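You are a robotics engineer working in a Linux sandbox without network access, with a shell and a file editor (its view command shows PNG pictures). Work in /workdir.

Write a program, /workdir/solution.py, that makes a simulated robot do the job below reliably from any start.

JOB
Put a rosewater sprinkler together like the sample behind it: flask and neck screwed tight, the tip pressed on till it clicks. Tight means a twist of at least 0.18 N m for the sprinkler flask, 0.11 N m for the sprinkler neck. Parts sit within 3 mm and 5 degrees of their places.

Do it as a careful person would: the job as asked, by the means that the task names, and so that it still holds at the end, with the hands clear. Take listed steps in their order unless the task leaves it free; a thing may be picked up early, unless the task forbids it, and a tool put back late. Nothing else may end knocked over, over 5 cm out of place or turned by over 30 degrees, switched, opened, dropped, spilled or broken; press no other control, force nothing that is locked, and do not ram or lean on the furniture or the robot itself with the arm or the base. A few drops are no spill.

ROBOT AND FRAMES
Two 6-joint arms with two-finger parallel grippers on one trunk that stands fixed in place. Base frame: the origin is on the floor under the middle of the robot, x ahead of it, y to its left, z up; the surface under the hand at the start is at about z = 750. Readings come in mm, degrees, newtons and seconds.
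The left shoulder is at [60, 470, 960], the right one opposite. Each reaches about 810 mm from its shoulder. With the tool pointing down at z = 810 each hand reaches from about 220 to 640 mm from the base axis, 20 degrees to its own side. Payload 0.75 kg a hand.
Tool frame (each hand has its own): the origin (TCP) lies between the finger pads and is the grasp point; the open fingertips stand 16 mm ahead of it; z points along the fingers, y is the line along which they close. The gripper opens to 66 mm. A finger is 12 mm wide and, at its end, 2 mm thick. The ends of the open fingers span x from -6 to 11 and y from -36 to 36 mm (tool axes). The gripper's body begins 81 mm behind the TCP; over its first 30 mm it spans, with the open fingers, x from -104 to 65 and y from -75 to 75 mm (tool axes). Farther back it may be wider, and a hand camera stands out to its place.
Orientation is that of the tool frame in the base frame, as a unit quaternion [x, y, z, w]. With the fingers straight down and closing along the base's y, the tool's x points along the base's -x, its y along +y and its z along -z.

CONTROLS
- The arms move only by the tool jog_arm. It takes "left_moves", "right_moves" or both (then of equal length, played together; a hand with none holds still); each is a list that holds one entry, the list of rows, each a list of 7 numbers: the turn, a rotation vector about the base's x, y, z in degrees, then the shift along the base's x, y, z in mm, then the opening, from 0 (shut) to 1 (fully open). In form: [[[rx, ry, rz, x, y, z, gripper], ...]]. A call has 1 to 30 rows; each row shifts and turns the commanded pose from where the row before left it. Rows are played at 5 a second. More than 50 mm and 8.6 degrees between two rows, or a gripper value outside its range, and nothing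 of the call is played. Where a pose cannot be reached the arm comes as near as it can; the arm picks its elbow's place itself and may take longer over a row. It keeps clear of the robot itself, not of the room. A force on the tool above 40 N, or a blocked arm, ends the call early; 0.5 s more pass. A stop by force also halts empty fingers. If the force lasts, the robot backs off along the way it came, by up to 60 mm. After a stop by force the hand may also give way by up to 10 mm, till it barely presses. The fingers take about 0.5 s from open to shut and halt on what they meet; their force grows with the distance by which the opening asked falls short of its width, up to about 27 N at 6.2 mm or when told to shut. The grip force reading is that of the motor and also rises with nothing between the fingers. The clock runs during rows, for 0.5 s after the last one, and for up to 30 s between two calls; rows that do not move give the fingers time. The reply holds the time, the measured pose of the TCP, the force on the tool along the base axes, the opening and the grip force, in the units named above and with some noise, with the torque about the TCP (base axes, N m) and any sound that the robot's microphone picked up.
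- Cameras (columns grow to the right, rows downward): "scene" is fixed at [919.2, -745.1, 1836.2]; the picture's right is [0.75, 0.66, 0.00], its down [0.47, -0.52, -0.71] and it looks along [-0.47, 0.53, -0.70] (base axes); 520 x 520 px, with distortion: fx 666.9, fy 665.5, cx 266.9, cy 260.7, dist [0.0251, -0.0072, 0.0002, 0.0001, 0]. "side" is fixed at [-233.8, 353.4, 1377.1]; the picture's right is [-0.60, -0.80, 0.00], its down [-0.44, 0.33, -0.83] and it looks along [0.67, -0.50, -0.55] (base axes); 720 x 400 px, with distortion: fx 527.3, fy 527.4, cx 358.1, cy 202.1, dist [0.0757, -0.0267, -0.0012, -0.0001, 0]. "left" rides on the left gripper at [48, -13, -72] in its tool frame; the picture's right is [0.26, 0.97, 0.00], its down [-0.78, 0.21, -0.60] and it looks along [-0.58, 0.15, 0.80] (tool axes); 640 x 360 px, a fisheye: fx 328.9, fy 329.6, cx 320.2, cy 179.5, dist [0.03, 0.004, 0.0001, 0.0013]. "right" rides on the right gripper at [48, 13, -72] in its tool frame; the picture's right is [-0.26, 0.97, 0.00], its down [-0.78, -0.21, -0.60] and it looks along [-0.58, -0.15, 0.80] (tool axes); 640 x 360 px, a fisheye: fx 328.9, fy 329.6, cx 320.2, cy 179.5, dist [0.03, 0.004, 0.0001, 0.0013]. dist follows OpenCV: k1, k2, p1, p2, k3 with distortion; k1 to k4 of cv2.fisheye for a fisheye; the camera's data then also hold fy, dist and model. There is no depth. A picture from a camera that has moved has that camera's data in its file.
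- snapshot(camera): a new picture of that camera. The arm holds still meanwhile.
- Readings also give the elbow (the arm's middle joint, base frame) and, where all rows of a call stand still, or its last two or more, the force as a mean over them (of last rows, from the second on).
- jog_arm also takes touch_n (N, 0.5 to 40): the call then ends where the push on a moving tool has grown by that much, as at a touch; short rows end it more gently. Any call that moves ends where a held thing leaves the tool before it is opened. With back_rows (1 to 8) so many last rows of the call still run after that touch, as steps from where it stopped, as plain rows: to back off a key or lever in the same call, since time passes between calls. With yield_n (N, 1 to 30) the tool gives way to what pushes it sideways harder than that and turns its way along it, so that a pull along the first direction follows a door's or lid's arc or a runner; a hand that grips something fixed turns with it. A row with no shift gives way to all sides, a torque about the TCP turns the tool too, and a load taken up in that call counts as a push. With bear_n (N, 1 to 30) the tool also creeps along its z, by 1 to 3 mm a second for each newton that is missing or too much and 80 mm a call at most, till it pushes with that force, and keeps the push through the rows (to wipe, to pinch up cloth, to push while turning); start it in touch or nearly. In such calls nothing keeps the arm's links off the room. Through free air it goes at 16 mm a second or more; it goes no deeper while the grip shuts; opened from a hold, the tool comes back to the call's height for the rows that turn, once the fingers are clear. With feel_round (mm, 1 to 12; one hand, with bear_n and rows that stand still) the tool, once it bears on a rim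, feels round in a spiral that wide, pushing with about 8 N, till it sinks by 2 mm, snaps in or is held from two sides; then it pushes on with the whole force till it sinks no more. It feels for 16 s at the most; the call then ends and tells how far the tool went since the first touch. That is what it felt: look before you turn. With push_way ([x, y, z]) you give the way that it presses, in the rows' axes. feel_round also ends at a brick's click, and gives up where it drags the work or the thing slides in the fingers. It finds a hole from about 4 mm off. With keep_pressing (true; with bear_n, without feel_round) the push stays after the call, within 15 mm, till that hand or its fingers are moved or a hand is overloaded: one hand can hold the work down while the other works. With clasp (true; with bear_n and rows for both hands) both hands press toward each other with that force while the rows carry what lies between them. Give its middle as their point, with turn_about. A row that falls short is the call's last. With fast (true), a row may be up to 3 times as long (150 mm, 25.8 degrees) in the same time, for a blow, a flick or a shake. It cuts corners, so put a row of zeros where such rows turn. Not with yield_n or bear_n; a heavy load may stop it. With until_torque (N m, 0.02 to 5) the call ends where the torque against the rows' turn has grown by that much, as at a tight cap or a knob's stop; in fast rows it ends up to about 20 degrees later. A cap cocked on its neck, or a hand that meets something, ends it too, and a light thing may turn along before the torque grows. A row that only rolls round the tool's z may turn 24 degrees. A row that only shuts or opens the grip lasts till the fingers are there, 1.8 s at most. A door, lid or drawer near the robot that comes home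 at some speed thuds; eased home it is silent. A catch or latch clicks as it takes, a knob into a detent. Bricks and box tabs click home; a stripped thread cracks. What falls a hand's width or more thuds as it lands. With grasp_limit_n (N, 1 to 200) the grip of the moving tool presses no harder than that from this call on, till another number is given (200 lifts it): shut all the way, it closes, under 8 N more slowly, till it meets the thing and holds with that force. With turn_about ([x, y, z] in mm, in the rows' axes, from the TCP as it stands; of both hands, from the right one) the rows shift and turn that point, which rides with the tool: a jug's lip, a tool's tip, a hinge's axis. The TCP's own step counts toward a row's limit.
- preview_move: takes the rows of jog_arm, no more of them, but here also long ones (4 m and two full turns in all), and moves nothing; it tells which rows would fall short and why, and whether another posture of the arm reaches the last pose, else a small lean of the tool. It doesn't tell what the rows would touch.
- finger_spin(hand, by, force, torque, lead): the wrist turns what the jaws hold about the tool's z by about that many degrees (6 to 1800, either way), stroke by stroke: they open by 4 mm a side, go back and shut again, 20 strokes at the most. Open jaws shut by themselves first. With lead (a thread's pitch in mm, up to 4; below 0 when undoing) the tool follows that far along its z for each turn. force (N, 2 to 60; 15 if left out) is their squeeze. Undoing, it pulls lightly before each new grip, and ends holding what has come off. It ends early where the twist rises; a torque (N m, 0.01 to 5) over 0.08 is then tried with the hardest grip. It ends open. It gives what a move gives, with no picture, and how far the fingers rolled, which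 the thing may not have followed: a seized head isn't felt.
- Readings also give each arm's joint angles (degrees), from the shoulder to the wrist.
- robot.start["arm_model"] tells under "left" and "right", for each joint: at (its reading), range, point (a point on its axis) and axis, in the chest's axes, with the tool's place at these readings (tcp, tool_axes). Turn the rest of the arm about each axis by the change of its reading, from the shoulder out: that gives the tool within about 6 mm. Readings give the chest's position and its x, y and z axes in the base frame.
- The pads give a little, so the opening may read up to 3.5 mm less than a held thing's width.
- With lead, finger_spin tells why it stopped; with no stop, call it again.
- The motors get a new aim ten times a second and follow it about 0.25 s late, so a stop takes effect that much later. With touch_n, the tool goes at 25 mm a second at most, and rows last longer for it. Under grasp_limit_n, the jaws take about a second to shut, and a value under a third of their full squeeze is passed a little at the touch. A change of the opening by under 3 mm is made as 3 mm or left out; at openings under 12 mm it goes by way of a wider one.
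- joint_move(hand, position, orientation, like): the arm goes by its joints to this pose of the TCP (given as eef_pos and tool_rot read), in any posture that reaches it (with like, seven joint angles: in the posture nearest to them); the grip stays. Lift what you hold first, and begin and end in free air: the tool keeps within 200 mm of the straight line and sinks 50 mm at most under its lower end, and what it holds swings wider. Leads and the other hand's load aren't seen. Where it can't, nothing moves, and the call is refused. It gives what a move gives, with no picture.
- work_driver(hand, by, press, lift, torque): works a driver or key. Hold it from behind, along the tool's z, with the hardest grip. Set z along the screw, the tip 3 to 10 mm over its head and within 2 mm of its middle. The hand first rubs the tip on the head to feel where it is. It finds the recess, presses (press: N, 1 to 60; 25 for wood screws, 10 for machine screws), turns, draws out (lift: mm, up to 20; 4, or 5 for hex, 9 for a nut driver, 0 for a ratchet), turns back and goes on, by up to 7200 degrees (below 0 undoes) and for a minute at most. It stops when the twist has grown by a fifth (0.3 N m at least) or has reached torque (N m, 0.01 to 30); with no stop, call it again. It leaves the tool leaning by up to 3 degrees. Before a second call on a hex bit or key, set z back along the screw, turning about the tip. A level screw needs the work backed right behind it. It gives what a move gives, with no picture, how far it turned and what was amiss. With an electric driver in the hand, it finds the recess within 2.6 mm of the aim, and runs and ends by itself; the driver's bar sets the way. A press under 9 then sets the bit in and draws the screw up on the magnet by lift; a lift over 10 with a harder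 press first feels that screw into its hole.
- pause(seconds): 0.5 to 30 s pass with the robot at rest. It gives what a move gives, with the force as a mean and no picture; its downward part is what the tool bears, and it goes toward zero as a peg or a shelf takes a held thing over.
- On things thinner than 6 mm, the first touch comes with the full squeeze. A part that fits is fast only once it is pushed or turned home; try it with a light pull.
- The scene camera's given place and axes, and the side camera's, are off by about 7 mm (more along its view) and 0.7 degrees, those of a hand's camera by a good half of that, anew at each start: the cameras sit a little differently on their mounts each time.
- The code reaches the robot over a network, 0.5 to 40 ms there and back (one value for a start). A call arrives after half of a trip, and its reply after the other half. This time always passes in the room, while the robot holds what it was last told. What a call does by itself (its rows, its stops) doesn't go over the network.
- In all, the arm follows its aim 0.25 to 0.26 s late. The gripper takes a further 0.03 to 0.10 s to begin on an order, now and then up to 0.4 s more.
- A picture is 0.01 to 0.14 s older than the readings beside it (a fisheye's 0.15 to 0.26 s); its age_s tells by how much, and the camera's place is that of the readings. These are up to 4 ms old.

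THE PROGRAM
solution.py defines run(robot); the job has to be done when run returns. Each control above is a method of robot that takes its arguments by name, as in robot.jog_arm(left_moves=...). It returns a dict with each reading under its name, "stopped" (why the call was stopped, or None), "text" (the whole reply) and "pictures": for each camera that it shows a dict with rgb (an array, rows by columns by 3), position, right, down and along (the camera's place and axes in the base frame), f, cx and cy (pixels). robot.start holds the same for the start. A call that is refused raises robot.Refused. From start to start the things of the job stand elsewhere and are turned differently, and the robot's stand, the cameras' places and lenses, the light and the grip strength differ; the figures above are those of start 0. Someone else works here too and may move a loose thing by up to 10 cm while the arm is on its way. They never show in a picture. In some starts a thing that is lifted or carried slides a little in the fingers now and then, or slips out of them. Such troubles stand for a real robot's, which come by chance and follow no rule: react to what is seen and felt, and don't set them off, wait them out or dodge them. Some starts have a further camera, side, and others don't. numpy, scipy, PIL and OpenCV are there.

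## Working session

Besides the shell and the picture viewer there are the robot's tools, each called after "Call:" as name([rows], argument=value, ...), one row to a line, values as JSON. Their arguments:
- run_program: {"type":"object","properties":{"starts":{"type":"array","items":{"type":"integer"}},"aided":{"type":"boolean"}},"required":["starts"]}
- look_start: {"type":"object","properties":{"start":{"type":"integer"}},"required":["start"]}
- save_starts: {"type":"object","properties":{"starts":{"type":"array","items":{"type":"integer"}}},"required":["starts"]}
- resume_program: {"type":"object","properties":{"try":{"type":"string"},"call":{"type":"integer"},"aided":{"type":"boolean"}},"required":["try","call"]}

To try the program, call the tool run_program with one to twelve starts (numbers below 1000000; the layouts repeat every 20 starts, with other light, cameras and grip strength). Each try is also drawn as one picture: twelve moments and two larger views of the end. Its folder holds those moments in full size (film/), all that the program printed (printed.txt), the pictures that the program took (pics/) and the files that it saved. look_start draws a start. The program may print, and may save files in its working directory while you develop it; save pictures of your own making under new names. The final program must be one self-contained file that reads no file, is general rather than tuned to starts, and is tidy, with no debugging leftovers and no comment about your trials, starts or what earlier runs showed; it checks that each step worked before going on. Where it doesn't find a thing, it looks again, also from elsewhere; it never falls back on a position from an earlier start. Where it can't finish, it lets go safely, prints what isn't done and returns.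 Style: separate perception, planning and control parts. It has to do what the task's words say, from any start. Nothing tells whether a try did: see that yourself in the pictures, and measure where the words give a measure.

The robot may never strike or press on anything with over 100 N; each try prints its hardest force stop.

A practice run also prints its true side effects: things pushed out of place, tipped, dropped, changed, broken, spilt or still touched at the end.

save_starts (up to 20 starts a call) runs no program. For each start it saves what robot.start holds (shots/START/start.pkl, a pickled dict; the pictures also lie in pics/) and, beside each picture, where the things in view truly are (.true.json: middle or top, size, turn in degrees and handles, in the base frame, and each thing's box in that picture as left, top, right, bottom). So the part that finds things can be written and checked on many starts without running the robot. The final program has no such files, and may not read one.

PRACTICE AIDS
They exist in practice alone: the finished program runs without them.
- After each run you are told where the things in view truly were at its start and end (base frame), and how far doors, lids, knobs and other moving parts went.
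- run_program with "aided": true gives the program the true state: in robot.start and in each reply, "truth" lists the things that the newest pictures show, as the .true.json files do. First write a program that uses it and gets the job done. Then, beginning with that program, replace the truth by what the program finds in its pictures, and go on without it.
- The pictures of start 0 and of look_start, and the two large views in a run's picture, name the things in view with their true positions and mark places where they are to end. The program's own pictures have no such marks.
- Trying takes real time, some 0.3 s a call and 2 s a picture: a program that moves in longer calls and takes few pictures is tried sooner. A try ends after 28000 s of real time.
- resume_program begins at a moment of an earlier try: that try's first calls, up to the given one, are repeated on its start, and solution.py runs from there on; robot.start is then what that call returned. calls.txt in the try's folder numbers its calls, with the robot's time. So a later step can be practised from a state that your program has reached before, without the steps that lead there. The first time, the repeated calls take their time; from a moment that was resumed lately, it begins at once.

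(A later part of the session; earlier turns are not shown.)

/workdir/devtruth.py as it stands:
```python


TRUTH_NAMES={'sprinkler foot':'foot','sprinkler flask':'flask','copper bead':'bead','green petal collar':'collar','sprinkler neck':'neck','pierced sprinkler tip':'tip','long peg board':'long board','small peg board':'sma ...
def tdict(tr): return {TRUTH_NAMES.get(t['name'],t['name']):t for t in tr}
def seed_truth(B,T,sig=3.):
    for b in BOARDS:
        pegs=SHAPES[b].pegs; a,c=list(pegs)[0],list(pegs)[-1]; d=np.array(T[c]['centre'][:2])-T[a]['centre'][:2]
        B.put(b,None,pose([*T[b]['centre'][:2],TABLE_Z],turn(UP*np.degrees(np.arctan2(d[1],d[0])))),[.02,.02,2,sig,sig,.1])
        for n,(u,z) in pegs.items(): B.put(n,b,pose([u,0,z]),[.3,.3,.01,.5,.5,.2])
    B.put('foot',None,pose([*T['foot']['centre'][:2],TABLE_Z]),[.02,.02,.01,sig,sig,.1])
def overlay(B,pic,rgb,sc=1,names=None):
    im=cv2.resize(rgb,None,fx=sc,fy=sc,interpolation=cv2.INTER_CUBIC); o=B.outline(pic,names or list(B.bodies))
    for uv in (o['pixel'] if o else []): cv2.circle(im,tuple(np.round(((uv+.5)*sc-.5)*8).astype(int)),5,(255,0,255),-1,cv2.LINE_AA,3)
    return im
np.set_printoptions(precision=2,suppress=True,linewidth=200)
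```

```bash
cd /workdir && ls && wc -l src/*.py && cat mkdev.sh && cat src/a_geometry.py
```

```text
an1.py
an2.py
armfit.py
bundle.py
cam.py
col.py
dev2.py
dev3.py
devlib.py
devtruth.py
e1.py
e10.py
e11.py
e12.py
e13.py
e14.py
e2.py
e3.py
e4.py
e5.py
e6.py
e7.py
e8.py
e9.py
ed.py
fingerfit.py
fit004.pkl
fitset.py
fm_left.npy
fm_right.npy
jc.py
jl.py
kin.py
lg.py
mk.sh
mkdev.sh
off.py
ov.py
pics
prof.pkl
rect.py
runs
shapes.py
shots
solution.py
src
start0
t1.py
t10.py
t11.py
t2.py
t3.py
t4.py
t5.py
t6.py
t7.py
t8.py
t9.py
tools.py
v
  387 src/a_geometry.py
  339 src/b_belief.py
  152 src/c_eyes.py
  290 src/d_planning.py
  359 src/e_control.py
 1527 total
./mk.sh src/a_geometry.py src/b_belief.py src/c_eyes.py src/d_planning.py src/e_control.py devtruth.py dev3.py ${1:-e11.py}
"""Puts a rosewater sprinkler together: foot, bead, flask, collar, neck, tip.

Lengths are in mm, angles in degrees, poses are 4 x 4 matrices in the base frame.
"""
from collections import namedtuple
from copy import copy
from itertools import product

import cv2
import numpy as np
from scipy.spatial.transform import Rotation

HANDS = ("left", "right")
OTHER = {"left": "right", "right": "left"}
TABLE_Z = 750.0
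OPENING = 66.0
UP = np.array([0.0, 0.0, 1.0])
DEG = np.pi / 180


# ======================================================================== geometry

def turn(vector):
    """Rotation matrix of a rotation vector in degrees."""
    return cv2.Rodrigues(np.asarray(vector, float) * DEG)[0]


def turn_vector(rotation):
    return Rotation.from_matrix(rotation).as_rotvec() / DEG


def pose(position=(0, 0, 0), rotation=np.eye(3)):
    result = np.eye(4)
    result[:3, :3], result[:3, 3] = rotation, position
    return result


def inverse(frame):
    return pose(-frame[:3, 3] @ frame[:3, :3], frame[:3, :3].T)


def outward(frame, points):
    """Points given in a frame, in the axes that the frame itself is given in."""
    return np.asarray(points, float) @ frame[:3, :3].T + frame[:3, 3]


def inward(frame, points):
    return (np.asarray(points, float) - frame[:3, 3]) @ frame[:3, :3]


def shifted(frame, shift):
    return pose(frame[:3, 3] + shift, frame[:3, :3])


def difference(goal, frame):
    """The turn and the shift that take a frame to a goal."""
    return np.r_[turn_vector(goal[:3, :3] @ frame[:3, :3].T), goal[:3, 3] - frame[:3, 3]]


def unit(vectors):
    return vectors / (np.linalg.norm(vectors, axis=-1, keepdims=True) + 1e-12)


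def angle_between(a, b):
    return np.arctan2(np.linalg.norm(np.cross(a, b)), np.dot(a, b)) / DEG


def rotation_onto(a, b):
    """The shortest rotation that takes direction a to direction b."""
    return turn(unit(np.cross(a, b)) * angle_between(a, b))


def bearing(vector):
    return np.arctan2(vector[1], vector[0]) / DEG


def ramp(values, low, high):
    return np.clip((values - low) / (high - low), 0, 1)


class Lens:
    """A pinhole camera with distortion, or a fisheye."""

    def __init__(self, data):
        self.focal = np.array([data["f"], data.get("fy", data["f"])], float)
        self.centre = np.array([data["cx"], data["cy"]], float)
        self.k = np.array(data.get("dist", [0] * 5), float)
        self.fisheye = data.get("model") == "fisheye"
        self.size = np.array(data["rgb"].shape[1::-1])

    def project(self, points):
        k = self.k
        if self.fisheye:
            radius = np.hypot(points[..., 0], points[..., 1]) + 1e-12
            angle = np.arctan2(radius, points[..., 2])
            a2 = angle * angle
            scale = angle * (1 + a2 * (k[0] + a2 * (k[1] + a2 * (k[2] + a2 * k[3])))) / radius
            return points[..., :2] * scale[..., None] * self.focal + self.centre
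        depth = np.maximum(points[..., 2], 1e-6)
        x, y = points[..., 0] / depth, points[..., 1] / depth
        r2 = np.minimum(x * x + y * y, 2.0)
        scale = 1 + r2 * (k[0] + r2 * (k[1] + r2 * k[4]))
        plane = np.stack([x * scale + 2 * k[2] * x * y + k[3] * (r2 + 2 * x * x),
                          y * scale + k[2] * (r2 + 2 * y * y) + 2 * k[3] * x * y], -1)
        return plane * self.focal + self.centre

    def covers(self, pixels, margin=5):
        return ((pixels > margin) & (pixels < self.size - 1 - margin)).all(-1)


class Chain:
    """Kinematics of one arm. Twists are columns: the turn, then the shift of the origin.

    Joint angles are counted alike for both arms: the first about the vertical, the last against the tool's z.
    """
    MOVING = [0, 1, 3, 4, 5, 6]

    def __init__(self, start, hand):
        model = start["arm_model"][hand]
        chest = pose(start["chest position"], np.array(start["chest axes"], float).T)
        tool_axes = Rotation.from_matrix(np.array(model["tool_axes"], float).T).as_matrix()
        self.tool = chest @ pose(model["tcp"], tool_axes)
        axes = unit(np.array(model["axis"], float)[self.MOVING] @ chest[:3, :3].T)
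        self.signs = np.sign([axes[0] @ UP, 1, 1, 1, 1, -axes[5] @ self.tool[:3, 2]])
        self.axes = axes * self.signs[:, None]
        self.points = outward(chest, np.array(model["point"])[self.MOVING])
        self.limits = np.sort(np.array(model["range"], float)[self.MOVING] * self.signs[:, None])
        self.zero = self.from_reading(model["at"])
        self.shoulder = self.points[1]

    def from_reading(self, angles):
        return np.array(angles, float)[self.MOVING] * self.signs

    def to_reading(self, joints):
        return np.insert(joints * self.signs, 2, 0.0).tolist()

    def links(self, joints):
        """How far each link has moved from the model's posture."""
        frames, frame = [], np.eye(4)
        for point, axis, angle in zip(self.points, self.axes, joints - self.zero):
            rotation = turn(axis * angle)
            frame = frame @ pose(point - rotation @ point, rotation)
            frames.append(frame)
        return np.array(frames)

    def forward(self, joints):
        return self.links(joints)[-1] @ self.tool

    def forward_twists(self, joints):
        frames = self.links(joints)
        axes = np.einsum("nij,nj->ni", frames[:, :3, :3], self.axes) * DEG
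        points = np.einsum("nij,nj->ni", frames[:, :3, :3], self.points) + frames[:, :3, 3]
        return frames[-1] @ self.tool, np.vstack([axes.T, np.cross(points, axes).T])

    def forward_rates(self, joints):
        """The tool's pose, and its turn and the shift of its point for a degree of each joint."""
        tool, twists = self.forward_twists(joints)
        return tool, np.vstack([twists[:3] / DEG, twists[3:] + np.cross(twists[:3].T, tool[:3, 3]).T])

    def solve(self, goal, seed):
        """Joint angles near the seed that give the pose, or None."""
        joints = np.array(seed, float)
        for _ in range(40):
            tool, rates = self.forward_rates(joints)
            error = difference(goal, tool)
            if np.abs(error).max() < 1e-3:
                return joints
            step = np.linalg.solve(rates.T @ rates + 1e-4 * np.eye(6), rates.T @ error)
            joints += step * min(1.0, 20 / np.abs(step).max())
        return None

    def refine(self, joints, read):
        """The joint angles that agree best with the rounded readings of both the joints and the tool's pose."""
        tool, rates = self.forward_rates(joints)
        weights = np.array([0.5, 0.5, 0.5, 0.4, 0.4, 0.4])
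        return joints + np.linalg.solve(np.eye(6) + rates.T * weights @ rates, rates.T * weights @ difference(read, tool))


# ======================================================================== shapes

FELT, WOOD, BRASS, COPPER, RUBBER = range(5)
LIMB, CREASE = 0, 1


class Edges:
    """Sampled edges: points, tangents, directions out of the material, kind, material, weight."""

    def __init__(self):
        self.pieces = []

    def add(self, points, tangents, normals, kind, material, weight=1.0):
        count = len(points)
        self.pieces.append((points, np.broadcast_to(tangents, (count, 3)), np.broadcast_to(normals, (count, 3)),
                            np.broadcast_to(kind, count), np.full(count, material), np.full(count, weight)))

    def arrays(self):
        return [np.concatenate(column) for column in zip(*self.pieces)]


class Lathe:
    """A solid of revolution; its profile (radius, height) runs from the bottom to the top."""

    def __init__(self, material, profile, bore=None):
        self.material, self.bore = material, bore
        self.profile = np.array(profile, float)
        self.radius, self.height = self.profile.max(0)
        heights = np.linspace(0, self.height, int(self.height / 9) + 2)
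        self.skin = np.vstack([self._circle(r, 12, 0)[0] * r + z * UP for z in heights for r in [self.radius_at(z)]])
        self.heart = self._circle(1.0, 1.0, 0)[0] * self.radius / 2 + self.profile[self.profile[:, 0].argmax(), 1] * UP

    def radius_at(self, height):
        return float(np.interp(height, self.profile[:, 1], self.profile[:, 0]))

    def edges(self, eye, step):
        corners = np.vstack([[0, 0], self.profile, [0, self.height]])
        spans = np.diff(corners, axis=0)
        lengths = np.linalg.norm(spans, axis=1)
        faces = np.c_[spans[:, 1], -spans[:, 0]] / lengths[:, None]
        toward = np.arctan2(eye[1], eye[0])
        swing = faces[:, 0] * (np.hypot(eye[0], eye[1]) + 1e-6)
        level = faces[:, 1] * (eye[2] - corners[:-1, 1]) - faces[:, 0] * corners[:-1, 0]
        edges = Edges()
        for i in np.flatnonzero(np.abs(level) < np.abs(swing)):
            count = max(1, round(lengths[i] / step))
            along = corners[i] + ((np.arange(count) + 0.5) / count)[:, None] * spans[i]
            for side in (1, -1):
                angle = toward + side * np.arccos(-level[i] / swing[i])
                plane = np.array([[np.cos(angle), np.sin(angle), 0], UP])
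                edges.add(along @ plane, spans[i] @ plane / lengths[i], faces[i] @ plane, LIMB, self.material)
        for i in range(1, len(corners) - 1):
            bend = np.arctan2(spans[i - 1, 0] * spans[i, 1] - spans[i - 1, 1] * spans[i, 0], spans[i - 1] @ spans[i])
            if bend <= 0:
                continue
            radial, tangent = self._circle(corners[i, 0], step, toward)
            facing = radial[:, 0] * np.cos(toward) + radial[:, 1] * np.sin(toward)
            below, above = (swing[j] * facing + level[j] > 0 for j in (i - 1, i))
            crease = below & above
            keep = (below != above) | (crease & (bend > 1.0))
            normal = np.where(crease[:, None], [1.0, 0.0], faces[i - 1] + faces[i])
            edges.add((corners[i, 0] * radial + corners[i, 1] * UP)[keep], tangent[keep],
                      (normal[:, :1] * radial + normal[:, 1:] * UP)[keep], crease[keep].astype(int), self.material)
        if self.bore and eye[2] > self.height:
            radial, tangent = self._circle(self.bore, step, toward)
            edges.add(self.bore * radial + self.height * UP, tangent, -radial, CREASE, self.material)
        return edges.arrays()

    @staticmethod
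    def _circle(radius, step, start):
        count = max(8, int(2 * np.pi * radius / step))
        angles = start + (np.arange(count) + 0.5) / count * 2 * np.pi
        cos, sin, zero = np.cos(angles), np.sin(angles), np.zeros(count)
        return np.c_[cos, sin, zero], np.c_[-sin, cos, zero]

    def hides(self, eye, points, grow):
        """Which of the points lie behind this solid, grown by so much, as seen from the eye."""
        rays = eye - points
        reach = np.linalg.norm(rays, axis=1, keepdims=True)
        rays = rays / reach
        rising = np.diff(self.profile[:, 1]) > 0.05
        (r0, z0), (r1, z1) = self.profile[:-1][rising].T, self.profile[1:][rising].T
        dz = np.where(np.abs(rays[:, 2:]) < 1e-6, 1e-6, rays[:, 2:])
        enter, leave = (z0 + 0.02 - points[:, 2:]) / dz, (z1 - 0.02 - points[:, 2:]) / dz
        near, far = np.maximum(np.minimum(enter, leave), 0.6), np.minimum(np.maximum(enter, leave), reach)
        slope = (r1 - r0) / (z1 - z0)
        radius, growth = r0 + grow + slope * (points[:, 2:] - z0), slope * dz
        a = (rays[:, :2] ** 2).sum(1, keepdims=True) - growth ** 2
        b = (points[:, :2] * rays[:, :2]).sum(1, keepdims=True) - radius * growth
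        c = (points[:, :2] ** 2).sum(1, keepdims=True) - radius ** 2
        deepest = np.clip(-b / np.maximum(a, 1e-9), near, far)
        inside = np.min([a * t * t + 2 * b * t + c for t in (near, far, deepest)], axis=0) < 0
        return ((near < far) & inside).any(1)


class Board:
    """A wooden tray lined with felt; pegs maps each part to its place along the tray and its height."""
    material, height, rim, felt_z = FELT, 10.5, 5.64, 11.4

    def __init__(self, length, pegs):
        self.half, self.pegs = np.array([length / 2, 44.9]), pegs
        self.radius = np.linalg.norm(self.half)
        self.corners = np.array([[1, -1], [1, 1], [-1, 1], [-1, -1.0]]) * self.half
        self.skin = np.array([[along, 0, 29.0] for along, _ in pegs.values()])
        self.heart = np.array([turn(UP * angle) @ [28, 0, self.felt_z] for angle in range(0, 360, 45)])

    def edges(self, eye, step):
        corners = np.array([[1, -1], [1, 1], [-1, 1], [-1, -1], [1, -1.0]])
        edges = Edges()
        for a, b in zip(corners[:-1], corners[1:]):
            normal = (a + b) / 2
            facing = eye[:2] @ normal > self.half @ np.abs(normal)
            lines = [(self.half - self.rim, self.felt_z, LIMB, FELT, 1.0),
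                     (self.half, self.height, CREASE if facing else LIMB, WOOD, 1.0)]
            if facing:
                lines.append((self.half, 0.0, LIMB, WOOD, 0.3))
            for half, height, kind, material, weight in lines:
                count = max(3, int(np.linalg.norm((b - a) * half) / step / 2))
                along = (np.arange(count) + 0.5) / count * 0.94 + 0.03
                edges.add(np.c_[(a + along[:, None] * (b - a)) * half, np.full(count, height)],
                          np.r_[(b - a) / 2, 0], np.r_[normal, 0], kind, material, weight)
        return edges.arrays()

    def hides(self, eye, points, grow):
        rays = eye - points
        rays = np.where(np.abs(rays) < 1e-9, 1e-9, rays)
        low = (np.r_[0.3 - self.half, 0] - points) / rays
        high = (np.r_[self.half - 0.3, self.height - 0.3] - points) / rays
        return np.maximum(np.minimum(low, high).max(1), 0) < np.minimum(np.maximum(low, high).min(1), 1)


class Fingers:
    """The edges of both fingers that their hand's camera sees against the room."""
    CORNERS = np.array([[-1.14, 0.02, 15.38], [8.65, 0.56, 16.86], [-22.86, 6.09, -45.0], [15.82, 17.56, -20.0]])
    LINES = ((0, 1, 0.15, 0.85), (0, 2, 0.04, 1.0), (1, 3, 0.04, 1.0))
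    SMALLEST_GAP = 33.0

    def __init__(self, gap):
        self.gap = gap

    def edges(self, eye, step):
        edges = Edges()
        for side in (1, -1):
            corners = (self.CORNERS + [0, self.gap / 2, 0]) * [1, side, 1]
            for a, b, first, last in self.LINES:
                span = corners[b] - corners[a]
                along = np.linspace(first, last, max(2, int(np.linalg.norm(span) / step / 1.5)))
                normal = unit(np.cross(span, corners[a] - eye))
                normal *= np.sign(normal @ (corners[a] - corners.mean(0)))
                edges.add(corners[a] + along[:, None] * span, unit(span), normal, LIMB, RUBBER)
        return edges.arrays()

    def hides(self, eye, points):
        rays, hidden = unit(points - eye), np.zeros(len(points), bool)
        for side in (1, -1):
            corners = (self.CORNERS + [0, self.gap / 2, 0]) * [1, side, 1]
            behind = np.maximum(points[:, 1] * side, eye[1] * side) > self.gap / 2
            for a, b, _, _ in self.LINES:
                normal = unit(np.cross(corners[b] - corners[a], corners[a] - eye))
                behind &= rays @ normal * np.sign(normal @ (corners[a] - corners.mean(0))) < 0.012
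            hidden |= behind
        return hidden


SHAPES = {
    "foot": Lathe(BRASS, [(35.5, 0), (36.6, 1.8), (36.6, 5), (35.4, 7.9), (25.6, 12.7), (15.9, 18.1), (11, 24.1),
                          (9.5, 28.6), (8.9, 34.8), (12.1, 41.6), (12.1, 42.2), (3.8, 42.2), (3.8, 65.1), (3.1, 67)]),
    "bead": Lathe(COPPER, [(9.6, 0), (15, 5.6), (15.1, 6.9), (14.4, 9.6), (9.5, 14.1)], bore=4.7),
    "flask": Lathe(BRASS, [(10.8, 0), (10.8, 4.5), (17.7, 9.2), (25.1, 17.5), (27.1, 22), (29.1, 35.1), (27.7, 44.4),
                           (24.9, 52.5), (16.2, 62.8), (11.7, 67.3), (12.9, 72.5), (4.6, 72.5), (4.6, 90), (4.1, 92)]),
    "collar": Lathe(FELT, [(11.1, 0), (19.1, 3.3), (20.3, 5.7), (20.1, 7.9), (11.4, 11)], bore=5.7),
    "neck": Lathe(BRASS, [(11.2, 0), (12.1, 5.9), (10.8, 14.1), (7.8, 21.6), (7.4, 40.1), (5.9, 82.5), (8, 87),
                          (8, 90), (4, 90), (4, 97.6), (3.1, 99.1)]),
    "tip": Lathe(BRASS, [(8.1, 0), (8.1, 4.2), (13, 11.2), (14.1, 16.7), (12.9, 22.6), (7.9, 26.8), (3.3, 28)]),
    "small board": Board(170.0, {"collar": (-45, 20), "flask": (45, 12)}),
    "long board": Board(180.0, {"neck": (-60, 12), "bead": (0, 20), "tip": (60, 12)}),
}
BOARDS = ("small board", "long board")

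# A grip is the height of the pads' middle over a part's bottom, and the part's width there.
Grip = namedtuple("Grip", "height width")
# What a part goes onto; the height of its bottom over that of its base when merely put on and when home;
# the grip to carry it; for a screwed part, the grip to turn it and the twist to reach (N m).
Part = namedtuple("Part", "base loose home carry drive twist", defaults=(None, None))
PARTS = {
    "foot": Part(None, 0.0, 0.0, Grip(39.0, 24.2)),
    "bead": Part("foot", 42.2, 42.2, Grip(6.5, 30.2)),
    "flask": Part("foot", 59.9, 56.3, Grip(35.0, 58.2), Grip(35.0, 58.2), 0.18),
    "collar": Part("flask", 72.5, 72.5, Grip(6.5, 40.6)),
    "neck": Part("flask", 87.6, 83.5, Grip(33.0, 15.5), Grip(11.0, 24.2), 0.11),
    "tip": Part("neck", 96.0, 90.0, Grip(16.7, 28.2)),
}


def whole_sprinkler():
    """The shape of all parts put together."""
    bottoms, profile = {None: 0.0}, []
    for name, part in PARTS.items():
        bottoms[name] = bottoms[part.base] + part.home
        own = SHAPES[name].profile + [0, bottoms[name]]
        profile = [point for point in profile if point[1] <= own[0, 1] + 0.01 and point[0] > 5] + list(own)
    return Lathe(BRASS, profile)


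SHAPES["sample"] = whole_sprinkler()


class Setback(Exception):
    """A step did not work out; it may be tried again after a new look at things."""
```

```bash
cd /workdir && cat src/b_belief.py
```

```text
# ======================================================================== perception: pictures

class Picture:
    """A picture with its colours sorted into materials, and with the robot's own parts masked."""

    def __init__(self, camera, data, joints, gaps):
        self.camera, self.joints, self.gaps = camera, joints, gaps
        self.lens = Lens(data)
        self.given = given_pose(data)
        rgb = data["rgb"].astype(np.float32)
        lab = cv2.cvtColor(cv2.GaussianBlur(rgb / 255, (0, 0), 0.7), cv2.COLOR_RGB2Lab)
        self.colour = lab * np.float32([0.6, 1, 1])
        self.materials = self._materials(rgb)
        self.masked = self._robot_mask(rgb)

    @staticmethod
    def _materials(rgb):
        smooth = np.log(cv2.GaussianBlur(rgb, (0, 0), 0.8) + 12)
        red, yellow = smooth[..., 0] - smooth[..., 1], smooth[..., 1] - smooth[..., 2]
        light = rgb.mean(2)
        grey = (light > 60) & (rgb.max(2) < 245) & (np.abs(red - 0.03) < 0.1) & (np.abs(yellow - 0.1) < 0.11)
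        if grey.sum() < 100:
            grey = np.ones_like(grey)
        red, yellow, level = red - np.median(red[grey]), yellow - np.median(yellow[grey]), np.median(light[grey])
        glare = ramp(smooth[..., :2].mean(2), np.log(min(1.45 * level, 225) + 12), np.log(min(1.8 * level, 250) + 13))
        lit = ramp(light, 25, 45)
        felt = ramp(-red, 0.12, 0.3)
        wood = ramp(red, 0.04, 0.13) * ramp(yellow, 0.03, 0.1) * lit
        brass = np.maximum(ramp(yellow, 0.06, 0.18) * ramp(red, -0.35, -0.15) * ramp(red, 0.22, 0.12) * lit, glare)
        copper = np.maximum(ramp(red, 0.12, 0.3), 0.7 * glare)
        rubber = ramp(light, 0.7 * level, 0.4 * level) * (1 - felt)
        return np.dstack([felt, wood, brass, copper, rubber]).astype(np.float32)

    @staticmethod
    def _robot_mask(rgb):
        smooth = cv2.GaussianBlur(rgb, (0, 0), 1.5)
        light = smooth.mean(2)
        dark = (light < 0.42 * np.percentile(light, 75)) & (smooth[..., 1] - smooth[..., 0] < 9)
        dark = cv2.morphologyEx(dark.astype(np.uint8), cv2.MORPH_OPEN, np.ones((5, 5)))
        _, labels, stats, _ = cv2.connectedComponentsWithStats(dark)
        large = stats[:, cv2.CC_STAT_AREA] > 1500
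        large[0] = False
        return cv2.dilate(large[labels].astype(np.uint8), np.ones((9, 9))) > 0

    @staticmethod
    def sample(image, pixels):
        pixels = pixels.astype(np.float32)
        return cv2.remap(image, pixels[..., 0], pixels[..., 1], cv2.INTER_LINEAR, borderMode=cv2.BORDER_REPLICATE)

    def material_at(self, camera, points, material):
        """How much the picture shows of a material at some points, and whether it shows those points at all."""
        local = inward(camera, points)
        pixels = self.lens.project(local)
        shown = (local[..., 2] > 5) & self.lens.covers(pixels)
        columns, rows = np.moveaxis(np.round(pixels).astype(int) * shown[..., None], -1, 0)
        shown &= ~self.masked[rows, columns]
        return self.materials[rows, columns, material] * shown, shown

    def contrast(self, camera, inner, outer, material):
        """How much more of a material shows at the inner points than at the outer ones, and which pairs show."""
        (inside, shown), (outside, also_shown) = (self.material_at(camera, points, material) for points in (inner, outer))
        return (inside - outside) * (shown & also_shown), shown & also_shown

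    def match(self, outline, spread):
        """For each outline point: how far along its normal the fitting edge lies, and how clear that edge is."""
        reach = np.ceil(3 * spread.max() + 2.5)
        steps = np.arange(-reach, reach + 0.1, 0.5)
        normals = outline["normal"]
        pixels = outline["pixel"][:, None] + steps[:, None] * normals[:, None]
        sideways = np.c_[normals[:, 1], -normals[:, 0]][:, None]
        colour = sum(self.sample(self.colour, pixels + k * sideways) for k in (-1, 0, 1)) / 3
        rows = np.arange(len(normals))
        material = np.dstack([self.sample(self.materials[..., k], pixels) for k in range(5)])[rows, :, outline["material"]]
        slope = np.linalg.norm(colour[:, 2:] - colour[:, :-2], axis=2)[:, 2:-2]
        middle, steps = slope[:, 1:-1], steps[4:-4]
        crease = (outline["kind"] == CREASE)[:, None]
        gate = np.where(crease, 0.5 * (0.05 + material[:, :-8]), 0.05 + material[:, :-8] * (1 - 0.7 * material[:, 8:]))
        quality = ((middle >= slope[:, :-2]) & (middle > slope[:, 2:])) * middle / (middle + 5) * gate
        score = quality * np.exp(-steps ** 2 / (2 * spread[:, None] ** 2)) * (np.abs(steps) < 3 * spread[:, None])
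        best = score.argmax(1)
        before, peak, after = (slope[rows, best + k] for k in range(3))
        fraction = 0.25 * (before - after) / np.minimum(before - 2 * peak + after, -1e-6)
        found = score[rows, best] > 0
        return (steps[best] + fraction) * found, quality[rows, best] * found


def given_pose(data):
    axes = Rotation.from_matrix(np.c_[data["right"], data["down"], data["along"]]).as_matrix()
    return pose(data["position"], axes)


def read_pose(reading, hand):
    return pose(reading[hand + "_eef_pos"], Rotation.from_quat(reading[hand + "_tool_rot"]).as_matrix())


# ======================================================================== perception: where things are

# A thing with its nominal place in the frame of its parent: the room (None), a hand or another body.
Body = namedtuple("Body", "shape parent place")


class Belief:
    """One Gaussian over the arms' joint errors, the cameras' mounts and the poses of all bodies.

    Each has a block of six numbers. Pictures update them all at once, by fitting outlines to edges.
    """
    JOINT_ERROR = np.array([1.5, 1.5, 1.5, 2.5, 2.5, 3.0])
    JOINT_DRIFT = np.array([0.06, 0.08, 0.08, 0.15, 0.15, 0.15])
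    DRIFT_LENGTH = 15.0
    HAND_MOUNT = np.array([0.45, 0.45, 0.45, 2.5, 2.5, 5.0])
    FIXED_MOUNT = np.array([0.6, 0.6, 0.6, 6.0, 6.0, 12.0])
    EDGE_NOISE = 1.5
    SPREADS = (9.0, 6.0, 4.0, 2.8, 2.0, 1.4, 1.1)

    def __init__(self, start):
        self.mean, self.covariance = np.zeros(0), np.zeros((0, 0))
        self.blocks, self.priors, self.bodies = {}, {}, {}
        self.chains = {hand: Chain(start, hand) for hand in HANDS}
        self.mounts = {hand: inverse(read_pose(start, hand)) @ given_pose(start["pictures"][hand]) for hand in HANDS}
        self.joints = {hand: self.chains[hand].zero for hand in HANDS}
        self.cameras = tuple(start["pictures"])
        for hand in HANDS:
            self._restart(("error", hand), self.JOINT_ERROR)
            self._restart(("drift", hand), self.JOINT_DRIFT)
        for camera in self.cameras:
            self._restart(("mount", camera), self.HAND_MOUNT if camera in HANDS else self.FIXED_MOUNT)

    # ---------------------------------------------------------------- bookkeeping

    def _restart(self, key, sigma):
        if key not in self.blocks:
            self.blocks[key] = slice(len(self.mean), len(self.mean) + 6)
            self.mean, self.covariance = np.pad(self.mean, (0, 6)), np.pad(self.covariance, (0, 6))
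        block = self.blocks[key]
        self.priors[key] = np.square(sigma)
        self.mean[block] = self.covariance[block] = self.covariance[:, block] = 0
        self.covariance[block, block] = np.diag(self.priors[key])

    def copy(self):
        twin = copy(self)
        for field in ("mean", "covariance", "blocks", "priors", "bodies", "joints"):
            setattr(twin, field, getattr(self, field).copy())
        return twin

    def put(self, name, parent, place, sigma):
        """Starts a body anew at a place in its parent's frame; sigma is for its turn, then its shift."""
        self.bodies[name] = Body(SHAPES[name], parent, place)
        self._restart(name, sigma)

    def loosen(self, key, sigma):
        block = self.blocks[key]
        self.covariance[block, block] += np.diag(np.square(sigma))

    def forget_certainty(self):
        """Keeps the estimates but returns to the first uncertainty, so that pictures can be used once more."""
        self.covariance = np.diag(np.concatenate([self.priors[key] for key in self.blocks]))

    def hand_over(self, name, parent, sigma):
        """Ties a body, where it stands, to another parent, and adds to its uncertainty."""
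        body, block = self.bodies[name], self.blocks[name]
        frame, twists = self.frame(name)
        parent_frame, parent_twists = self.frame(parent)
        change = np.eye(len(self.mean))
        change[block] = np.linalg.solve(self._own_twists(frame, frame), twists - parent_twists)
        self.covariance = change @ self.covariance @ change.T
        self.bodies[name] = body._replace(parent=parent, place=inverse(parent_frame) @ frame)
        self.mean[block] = 0
        self.loosen(name, sigma)

    def follow(self, joints):
        """Takes the arms' new readings; what was learnt for one posture only fades as they leave it."""
        for hand in HANDS:
            keep = self._kept_drift(hand, joints[hand])
            block = self.blocks["drift", hand]
            self.mean[block] *= keep
            self.covariance[block] *= keep
            self.covariance[:, block] *= keep
            self.loosen(("drift", hand), self.JOINT_DRIFT * np.sqrt(1 - keep ** 2))
            self.joints[hand] = joints[hand]

    def _kept_drift(self, hand, joints):
        way = np.linalg.norm((joints - self.joints[hand]) * [1, 1, 1, 1, 1, 0.1])
        return np.exp(-way / self.DRIFT_LENGTH)

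    def carrier(self, name):
        """The hand that a body goes with, or None."""
        while name in self.bodies:
            name = self.bodies[name].parent
        return name

    def stack(self, name):
        """A body and all that sit on it."""
        return [name, *(upper for other, body in self.bodies.items() if body.parent == name for upper in self.stack(other))]

    def joint_error(self, hand, joints):
        """True less read joint angles, near these readings."""
        drift = self.mean[self.blocks["drift", hand]] * self._kept_drift(hand, joints)
        return self.mean[self.blocks["error", hand]] + drift

    # ---------------------------------------------------------------- frames

    @staticmethod
    def _own_twists(frame, nominal):
        axes = frame[:3, :3] * DEG
        return np.block([[axes, np.zeros((3, 3))], [np.cross(frame[:3, 3], axes.T).T, nominal[:3, :3]]])

    def _displaced(self, key, nominal, twists):
        block = self.blocks[key]
        frame = nominal @ pose(self.mean[block][3:], turn(self.mean[block][:3]))
        twists = twists.copy()
        twists[:, block] += self._own_twists(frame, nominal)
        return frame, twists

    def frame(self, name):
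        """The pose of a body or a tool, and how each number of the estimate moves it."""
        twists = np.zeros((6, len(self.mean)))
        if name is None:
            return np.eye(4), twists
        if name in HANDS:
            joints = self.joints[name]
            tool, by_joint = self.chains[name].forward_twists(joints + self.joint_error(name, joints))
            twists[:, self.blocks["error", name]] = twists[:, self.blocks["drift", name]] = by_joint
            return tool, twists
        body = self.bodies[name]
        parent, twists = self.frame(body.parent)
        return self._displaced(name, parent @ body.place, twists)

    def camera_frame(self, picture):
        if picture.camera not in HANDS:
            return self._displaced(("mount", picture.camera), picture.given, self.frame(None)[1])
        tool, twists = self.frame(picture.camera)
        return self._displaced(("mount", picture.camera), tool @ self.mounts[picture.camera], twists)

    def pose(self, name):
        return self.frame(name)[0]

    def position(self, name):
        return self.pose(name)[:3, 3]

    def relative(self, name, other):
        return inverse(self.pose(other)) @ self.pose(name)

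    def doubt(self, name, other, point):
        """Covariance of the gap between two frames at a point of the room."""
        twists = self.frame(name)[1] - self.frame(other)[1]
        rates = twists[3:] + np.cross(twists[:3].T, point).T
        return rates @ self.covariance @ rates.T

    # ---------------------------------------------------------------- fitting

    def outline(self, picture, names, spacing=3.5):
        """The visible edge points of these bodies, with the rate at which the estimate moves each across its edge."""
        camera, camera_twists = self.camera_frame(picture)
        lens, eye = picture.lens, camera[:3, 3]
        frames = {name: self.frame(name) for name in self.bodies}
        seen = [(name, self.bodies[name].shape, *frames[name]) for name in names]
        fingers = None
        if picture.camera in HANDS:
            fingers, (tool, tool_twists) = Fingers(picture.gaps[picture.camera]), self.frame(picture.camera)
            if fingers.gap > Fingers.SMALLEST_GAP:
                seen.append(("fingers", fingers, tool, tool_twists))
        pieces = []
        for name, shape, frame, twists in seen:
            step = spacing * np.linalg.norm(eye - frame[:3, 3]) / lens.focal[0]
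            points, tangents, normals, kind, material, weight = shape.edges(inward(frame, eye), step)
            points = outward(frame, points)
            local = inward(camera, points)
            pixels = lens.project(local)
            keep = (local[:, 2] > 5) & lens.covers(pixels)
            if name != "fingers":
                keep[keep] = ~picture.masked[pixels[keep, 1].astype(int), pixels[keep, 0].astype(int)]
                if fingers:
                    keep &= ~fingers.hides(inward(tool, eye), inward(tool, points))
            for other, body in self.bodies.items():
                keep[keep] = ~self._hidden(body.shape, frames[other][0], eye, points[keep], -0.25 if other == name else 1.0)
            rates = np.stack([(lens.project(local[keep] + 1e-2 * axis) - pixels[keep]) / 1e-2 for axis in camera[:3, :3]], -1)
            along = unit(np.einsum("nij,nj->ni", rates, tangents[keep] @ frame[:3, :3].T))
            across = np.c_[-along[:, 1], along[:, 0]]
            gradient = np.einsum("ni,nij->nj", across, rates)
            side = np.where((gradient * (normals[keep] @ frame[:3, :3].T)).sum(1, keepdims=True) < 0, -1.0, 1.0)
            gradient *= side
            pieces.append(dict(name=np.full(keep.sum(), name), pixel=pixels[keep], normal=across * side, kind=kind[keep],
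                               material=material[keep], weight=weight[keep],
                               rate=np.c_[np.cross(points[keep], gradient), gradient] @ (twists - camera_twists)))
        return {key: np.concatenate([piece[key] for piece in pieces]) for key in pieces[0]} if pieces else None

    @staticmethod
    def _hidden(shape, frame, eye, points, grow):
        middle = outward(frame, [0, 0, shape.height / 2]) - eye
        size = np.hypot(shape.radius, shape.height / 2) + 2
        near = np.linalg.norm(np.cross(unit(points - eye), middle), axis=1) < size
        if near.any():
            near[near] = shape.hides(inward(frame, eye), inward(frame, points[near]), grow)
        return near

    def observe(self, picture, names, pins=()):
        """Fits these bodies to the picture. Returns, for each, how well it fits (0 to 1) and its count of edge points.

        Pins (body, point on it, pixel) tell roughly where a body shows; they only start the fit.
        """
        prior, information = self.mean.copy(), np.linalg.inv(self.covariance)
        for _ in range(3 if pins else 0):
            rates, misses = self._pinned(picture, pins)
            self.mean += np.linalg.solve(information + rates.T @ rates / 4, rates.T @ misses / 4 + information @ (prior - self.mean))
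        for widest in self.SPREADS:
            outline = self.outline(picture, names)
            if outline is None or len(outline["name"]) < 3:
                self.mean = prior
                return {name: (0.0, 0) for name in names}
            rates = outline["rate"]
            spread = np.clip(2 * np.sqrt(((rates @ self.covariance) * rates).sum(1)), self.SPREADS[-1], widest)
            misses, quality = picture.match(outline, spread)
            step = np.zeros_like(prior)
            for _ in range(5):
                left = misses - rates @ step
                weight = quality * outline["weight"] / (1 + (left / (0.6 * spread)) ** 2) / self.EDGE_NOISE ** 2
                total = information + rates.T @ (rates * weight[:, None])
                step = np.linalg.solve(total, rates.T @ (weight * misses) + information @ (prior - self.mean))
            self.mean += step
        self.covariance = np.linalg.inv((total + total.T) / 2)
        agreement = quality * (np.abs(misses - rates @ step) < 1.2)
        limb = outline["kind"] == LIMB
        return {name: (float(agreement[mine].mean()) if mine.any() else 0.0, int(mine.sum()))
                for name in (*names, "fingers") for mine in [limb & (outline["name"] == name)]}

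    def _pinned(self, picture, pins):
        camera, camera_twists = self.camera_frame(picture)
        rates, misses = [], []
        for name, point, pixel in pins:
            frame, twists = self.frame(name)
            point = outward(frame, point)
            local = inward(camera, point)
            shown = picture.lens.project(local)
            gradient = (picture.lens.project(local + 1e-2 * camera[:3, :3]) - shown).T / 1e-2
            rates.append(np.c_[np.cross(point, gradient), gradient] @ (twists - camera_twists))
            misses.append(pixel - shown)
        return np.vstack(rates), np.concatenate(misses)
```

```bash
cd /workdir && cat src/c_eyes.py
```

```text
# ======================================================================== perception: finding things

def stances(name):
    """The ways in which a thing can rest on the table, as poses with the middle of its heart over the origin."""
    if name in BOARDS:
        return [pose(rotation=turn(UP * angle)) for angle in range(0, 360, 10)]
    return [np.eye(4)]


def probes(shape, frame, eye, pixel_angle):
    """Pairs of points just inside and just outside a shape's outline."""
    local_eye = inward(frame, eye)
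    pixel = pixel_angle * np.linalg.norm(local_eye)
    points, tangents, normals, kind, material, _ = shape.edges(local_eye, 5 * pixel)
    keep = (kind == LIMB) & (material == shape.material) & ~shape.hides(local_eye, points, -0.25)
    across = unit(np.cross(tangents, points - local_eye))
    across *= np.sign((across * normals).sum(1, keepdims=True))
    depths = (3.0 * pixel, 8.0) if isinstance(shape, Board) else (2.0 * pixel,)
    return [outward(frame, np.vstack([(points + side * depth * across)[keep] for depth in depths])) for side in (-1, 1)]


def candidates(picture, camera, name, spots, count):
    """The few poses over these spots of the table at which a thing's outline stands out best in a picture."""
    shape, ways = SHAPES[name], stances(name)
    filled = picture.material_at(camera, spots[:, None] + outward(ways[0], shape.heart), shape.material)[0]
    spots = spots[filled.mean(1) > 0.4]
    tiles, found = spots[:, :2] // 60, []
    for tile in np.unique(tiles, axis=0):
        near = spots[(tiles == tile).all(1)]
        for stance in ways:
            pair = probes(shape, shifted(stance, near.mean(0)), camera[:3, 3], 1 / picture.lens.focal[0])
            inner, outer = ((near - near.mean(0))[:, None] + points for points in pair)
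            contrast = picture.contrast(camera, inner, outer, shape.material)[0].mean(1)
            found.append((contrast.max(), shifted(stance, near[contrast.argmax()])))
    chosen = []
    for contrast, frame in sorted(found, key=lambda entry: -entry[0]):
        if contrast > 0.15 and len(chosen) < count and all(np.abs(difference(frame, other)).max() > 25 for other in chosen):
            chosen.append(frame)
    return chosen


def spots_between(low, high, step=3.0):
    xs, ys = np.meshgrid(np.arange(low[0], high[0], step), np.arange(low[1], high[1], step))
    return np.c_[xs.ravel(), ys.ravel(), np.full(xs.size, TABLE_Z)]


# How well a thing fits a picture at a pose, and the pins that lead a fit there.
Sighting = namedtuple("Sighting", "score frame pins")


class Eyes:
    """Keeps the belief up to date with the robot's readings and pictures."""
    ON_PEG = (0.3, 0.3, 0.01, 0.5, 0.5, 0.2)
    WORK_AREA = ((200, -480), (800, 480))
    FARTHEST_MOVE = 125.0
    MISFIT, GOOD_FIT, FEWEST_POINTS = 0.08, 0.16, 25

    def __init__(self, robot):
        self.robot, self.belief = robot, Belief(robot.start)
        self.missing, self.moved = set(), set()
        self.note(robot.start)

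    def note(self, reply):
        self.reading = reply
        self.belief.follow({hand: chain.refine(chain.from_reading(reply[hand + "_joint angles"]), read_pose(reply, hand))
                            for hand, chain in self.belief.chains.items()})

    def picture(self, camera):
        belief = self.belief
        data = self.robot.snapshot(camera=camera)["pictures"][camera]
        joints = dict(belief.joints)
        if camera in HANDS:
            joints[camera] = belief.chains[camera].refine(joints[camera], given_pose(data) @ inverse(belief.mounts[camera]))
            belief.follow(joints)
        return Picture(camera, data, joints, {hand: self.reading[hand + "_finger_gap"] for hand in HANDS})

    def look(self, camera, seek=()):
        """Takes a picture and fits all things to it. Those that are not in their places, or asked for, are sought."""
        belief, picture = self.belief, self.picture(camera)
        trial = belief.copy()
        self.fits = trial.observe(picture, list(belief.bodies))
        wanted = [name for name, body in belief.bodies.items() if body.parent is None and self.misfits(name)]
        wanted += [name for name in seek if name not in belief.bodies]
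        pins = [pin for name in wanted for pin in self.seek(picture, name)]
        if pins:
            self.fits = belief.observe(picture, list(belief.bodies), pins)
        else:
            belief.mean, belief.covariance = trial.mean, trial.covariance
        return picture

    def misfits(self, name):
        score, count = self.fits[name]
        return count >= self.FEWEST_POINTS and score < self.MISFIT

    # ---------------------------------------------------------------- seeking

    def _stand(self, belief, name, frame):
        """Starts a thing anew, roughly at a pose on the table; a new board comes with its parts."""
        new = name not in belief.bodies
        belief.put(name, None, frame, (0.02, 0.02, 10.0 if name in BOARDS else 0.01, 40.0, 40.0, 0.1))
        if new and name in BOARDS:
            for part, (along, height) in SHAPES[name].pegs.items():
                belief.put(part, name, pose([along, 0, height]), self.ON_PEG)

    def _sighting(self, picture, name, frame):
        """Fits a thing and all on it, starting from a pose; the part that agrees least gives the score."""
        trial = self.belief.copy()
        self._stand(trial, name, frame)
        score, count = trial.observe(picture, trial.stack(name))[name]
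        camera = trial.camera_frame(picture)[0]
        scores = [score * (count > self.FEWEST_POINTS)]
        self.dbg = [score, count]
        for part in trial.stack(name):
            inner, outer = probes(SHAPES[part], trial.pose(part), camera[:3, 3], 1 / picture.lens.focal[0])
            contrast, shown = picture.contrast(camera, inner, outer, SHAPES[part].material)
            self.dbg += [part[:4], contrast.sum() / max(shown.sum(), 1), shown.mean(), picture.material_at(camera, outer, FELT)[0].mean()]
        if name in ("foot", "sample"):
            self.dbg += [self._bears_bead(picture, trial, name)]
        pins = [(name, point, picture.lens.project(inward(camera, outward(trial.pose(name), point))))
                for point in ([[60, 0, 10], [-60, 0, 10]] if name in BOARDS else [[0, 0, 10]])]
        return Sighting(min(scores), frame, pins)

    @staticmethod
    def _bears_bead(picture, belief, name):
        """Whether a foot has a bead on it, as the sample's has; None where the picture does not tell."""
        ring = outward(shifted(belief.pose(name), PARTS["bead"].home * UP), SHAPES["bead"].heart * [1.5, 1.5, 1])
        camera = belief.camera_frame(picture)[0]
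        copper, shown = picture.material_at(camera, ring[None], COPPER)
        brass = picture.material_at(camera, ring[None], BRASS)[0]
        return bool((copper > brass + 0.1).mean() > 0.2) if shown.all() else None

    def seek(self, picture, name):
        """Searches a picture for a thing on the table and starts it anew where it is found. Returns its pins."""
        belief, known = self.belief, name in self.belief.bodies
        place = belief.position(name) if known else None
        spots = spots_between(*((place - self.FARTHEST_MOVE, place + self.FARTHEST_MOVE) if known else self.WORK_AREA))
        frames = candidates(picture, belief.camera_frame(picture)[0], name, spots, 4)
        best = max((self._sighting(picture, name, frame) for frame in frames), key=lambda sighting: sighting.score, default=None)
        self.tried = name, best and best.score, len(frames)
        if best is None or best.score < self.GOOD_FIT:
            return []
        if known:
            shift = np.linalg.norm(best.frame[:3, 3] - place)
            doubt = np.sqrt(np.trace(belief.doubt(name, picture.camera, place)))
            if doubt > 5 and shift < 3 * doubt:
                return best.pins
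            if shift > 5:
                self.moved.add(name)
        self._stand(belief, name, best.frame)
        return best.pins
```

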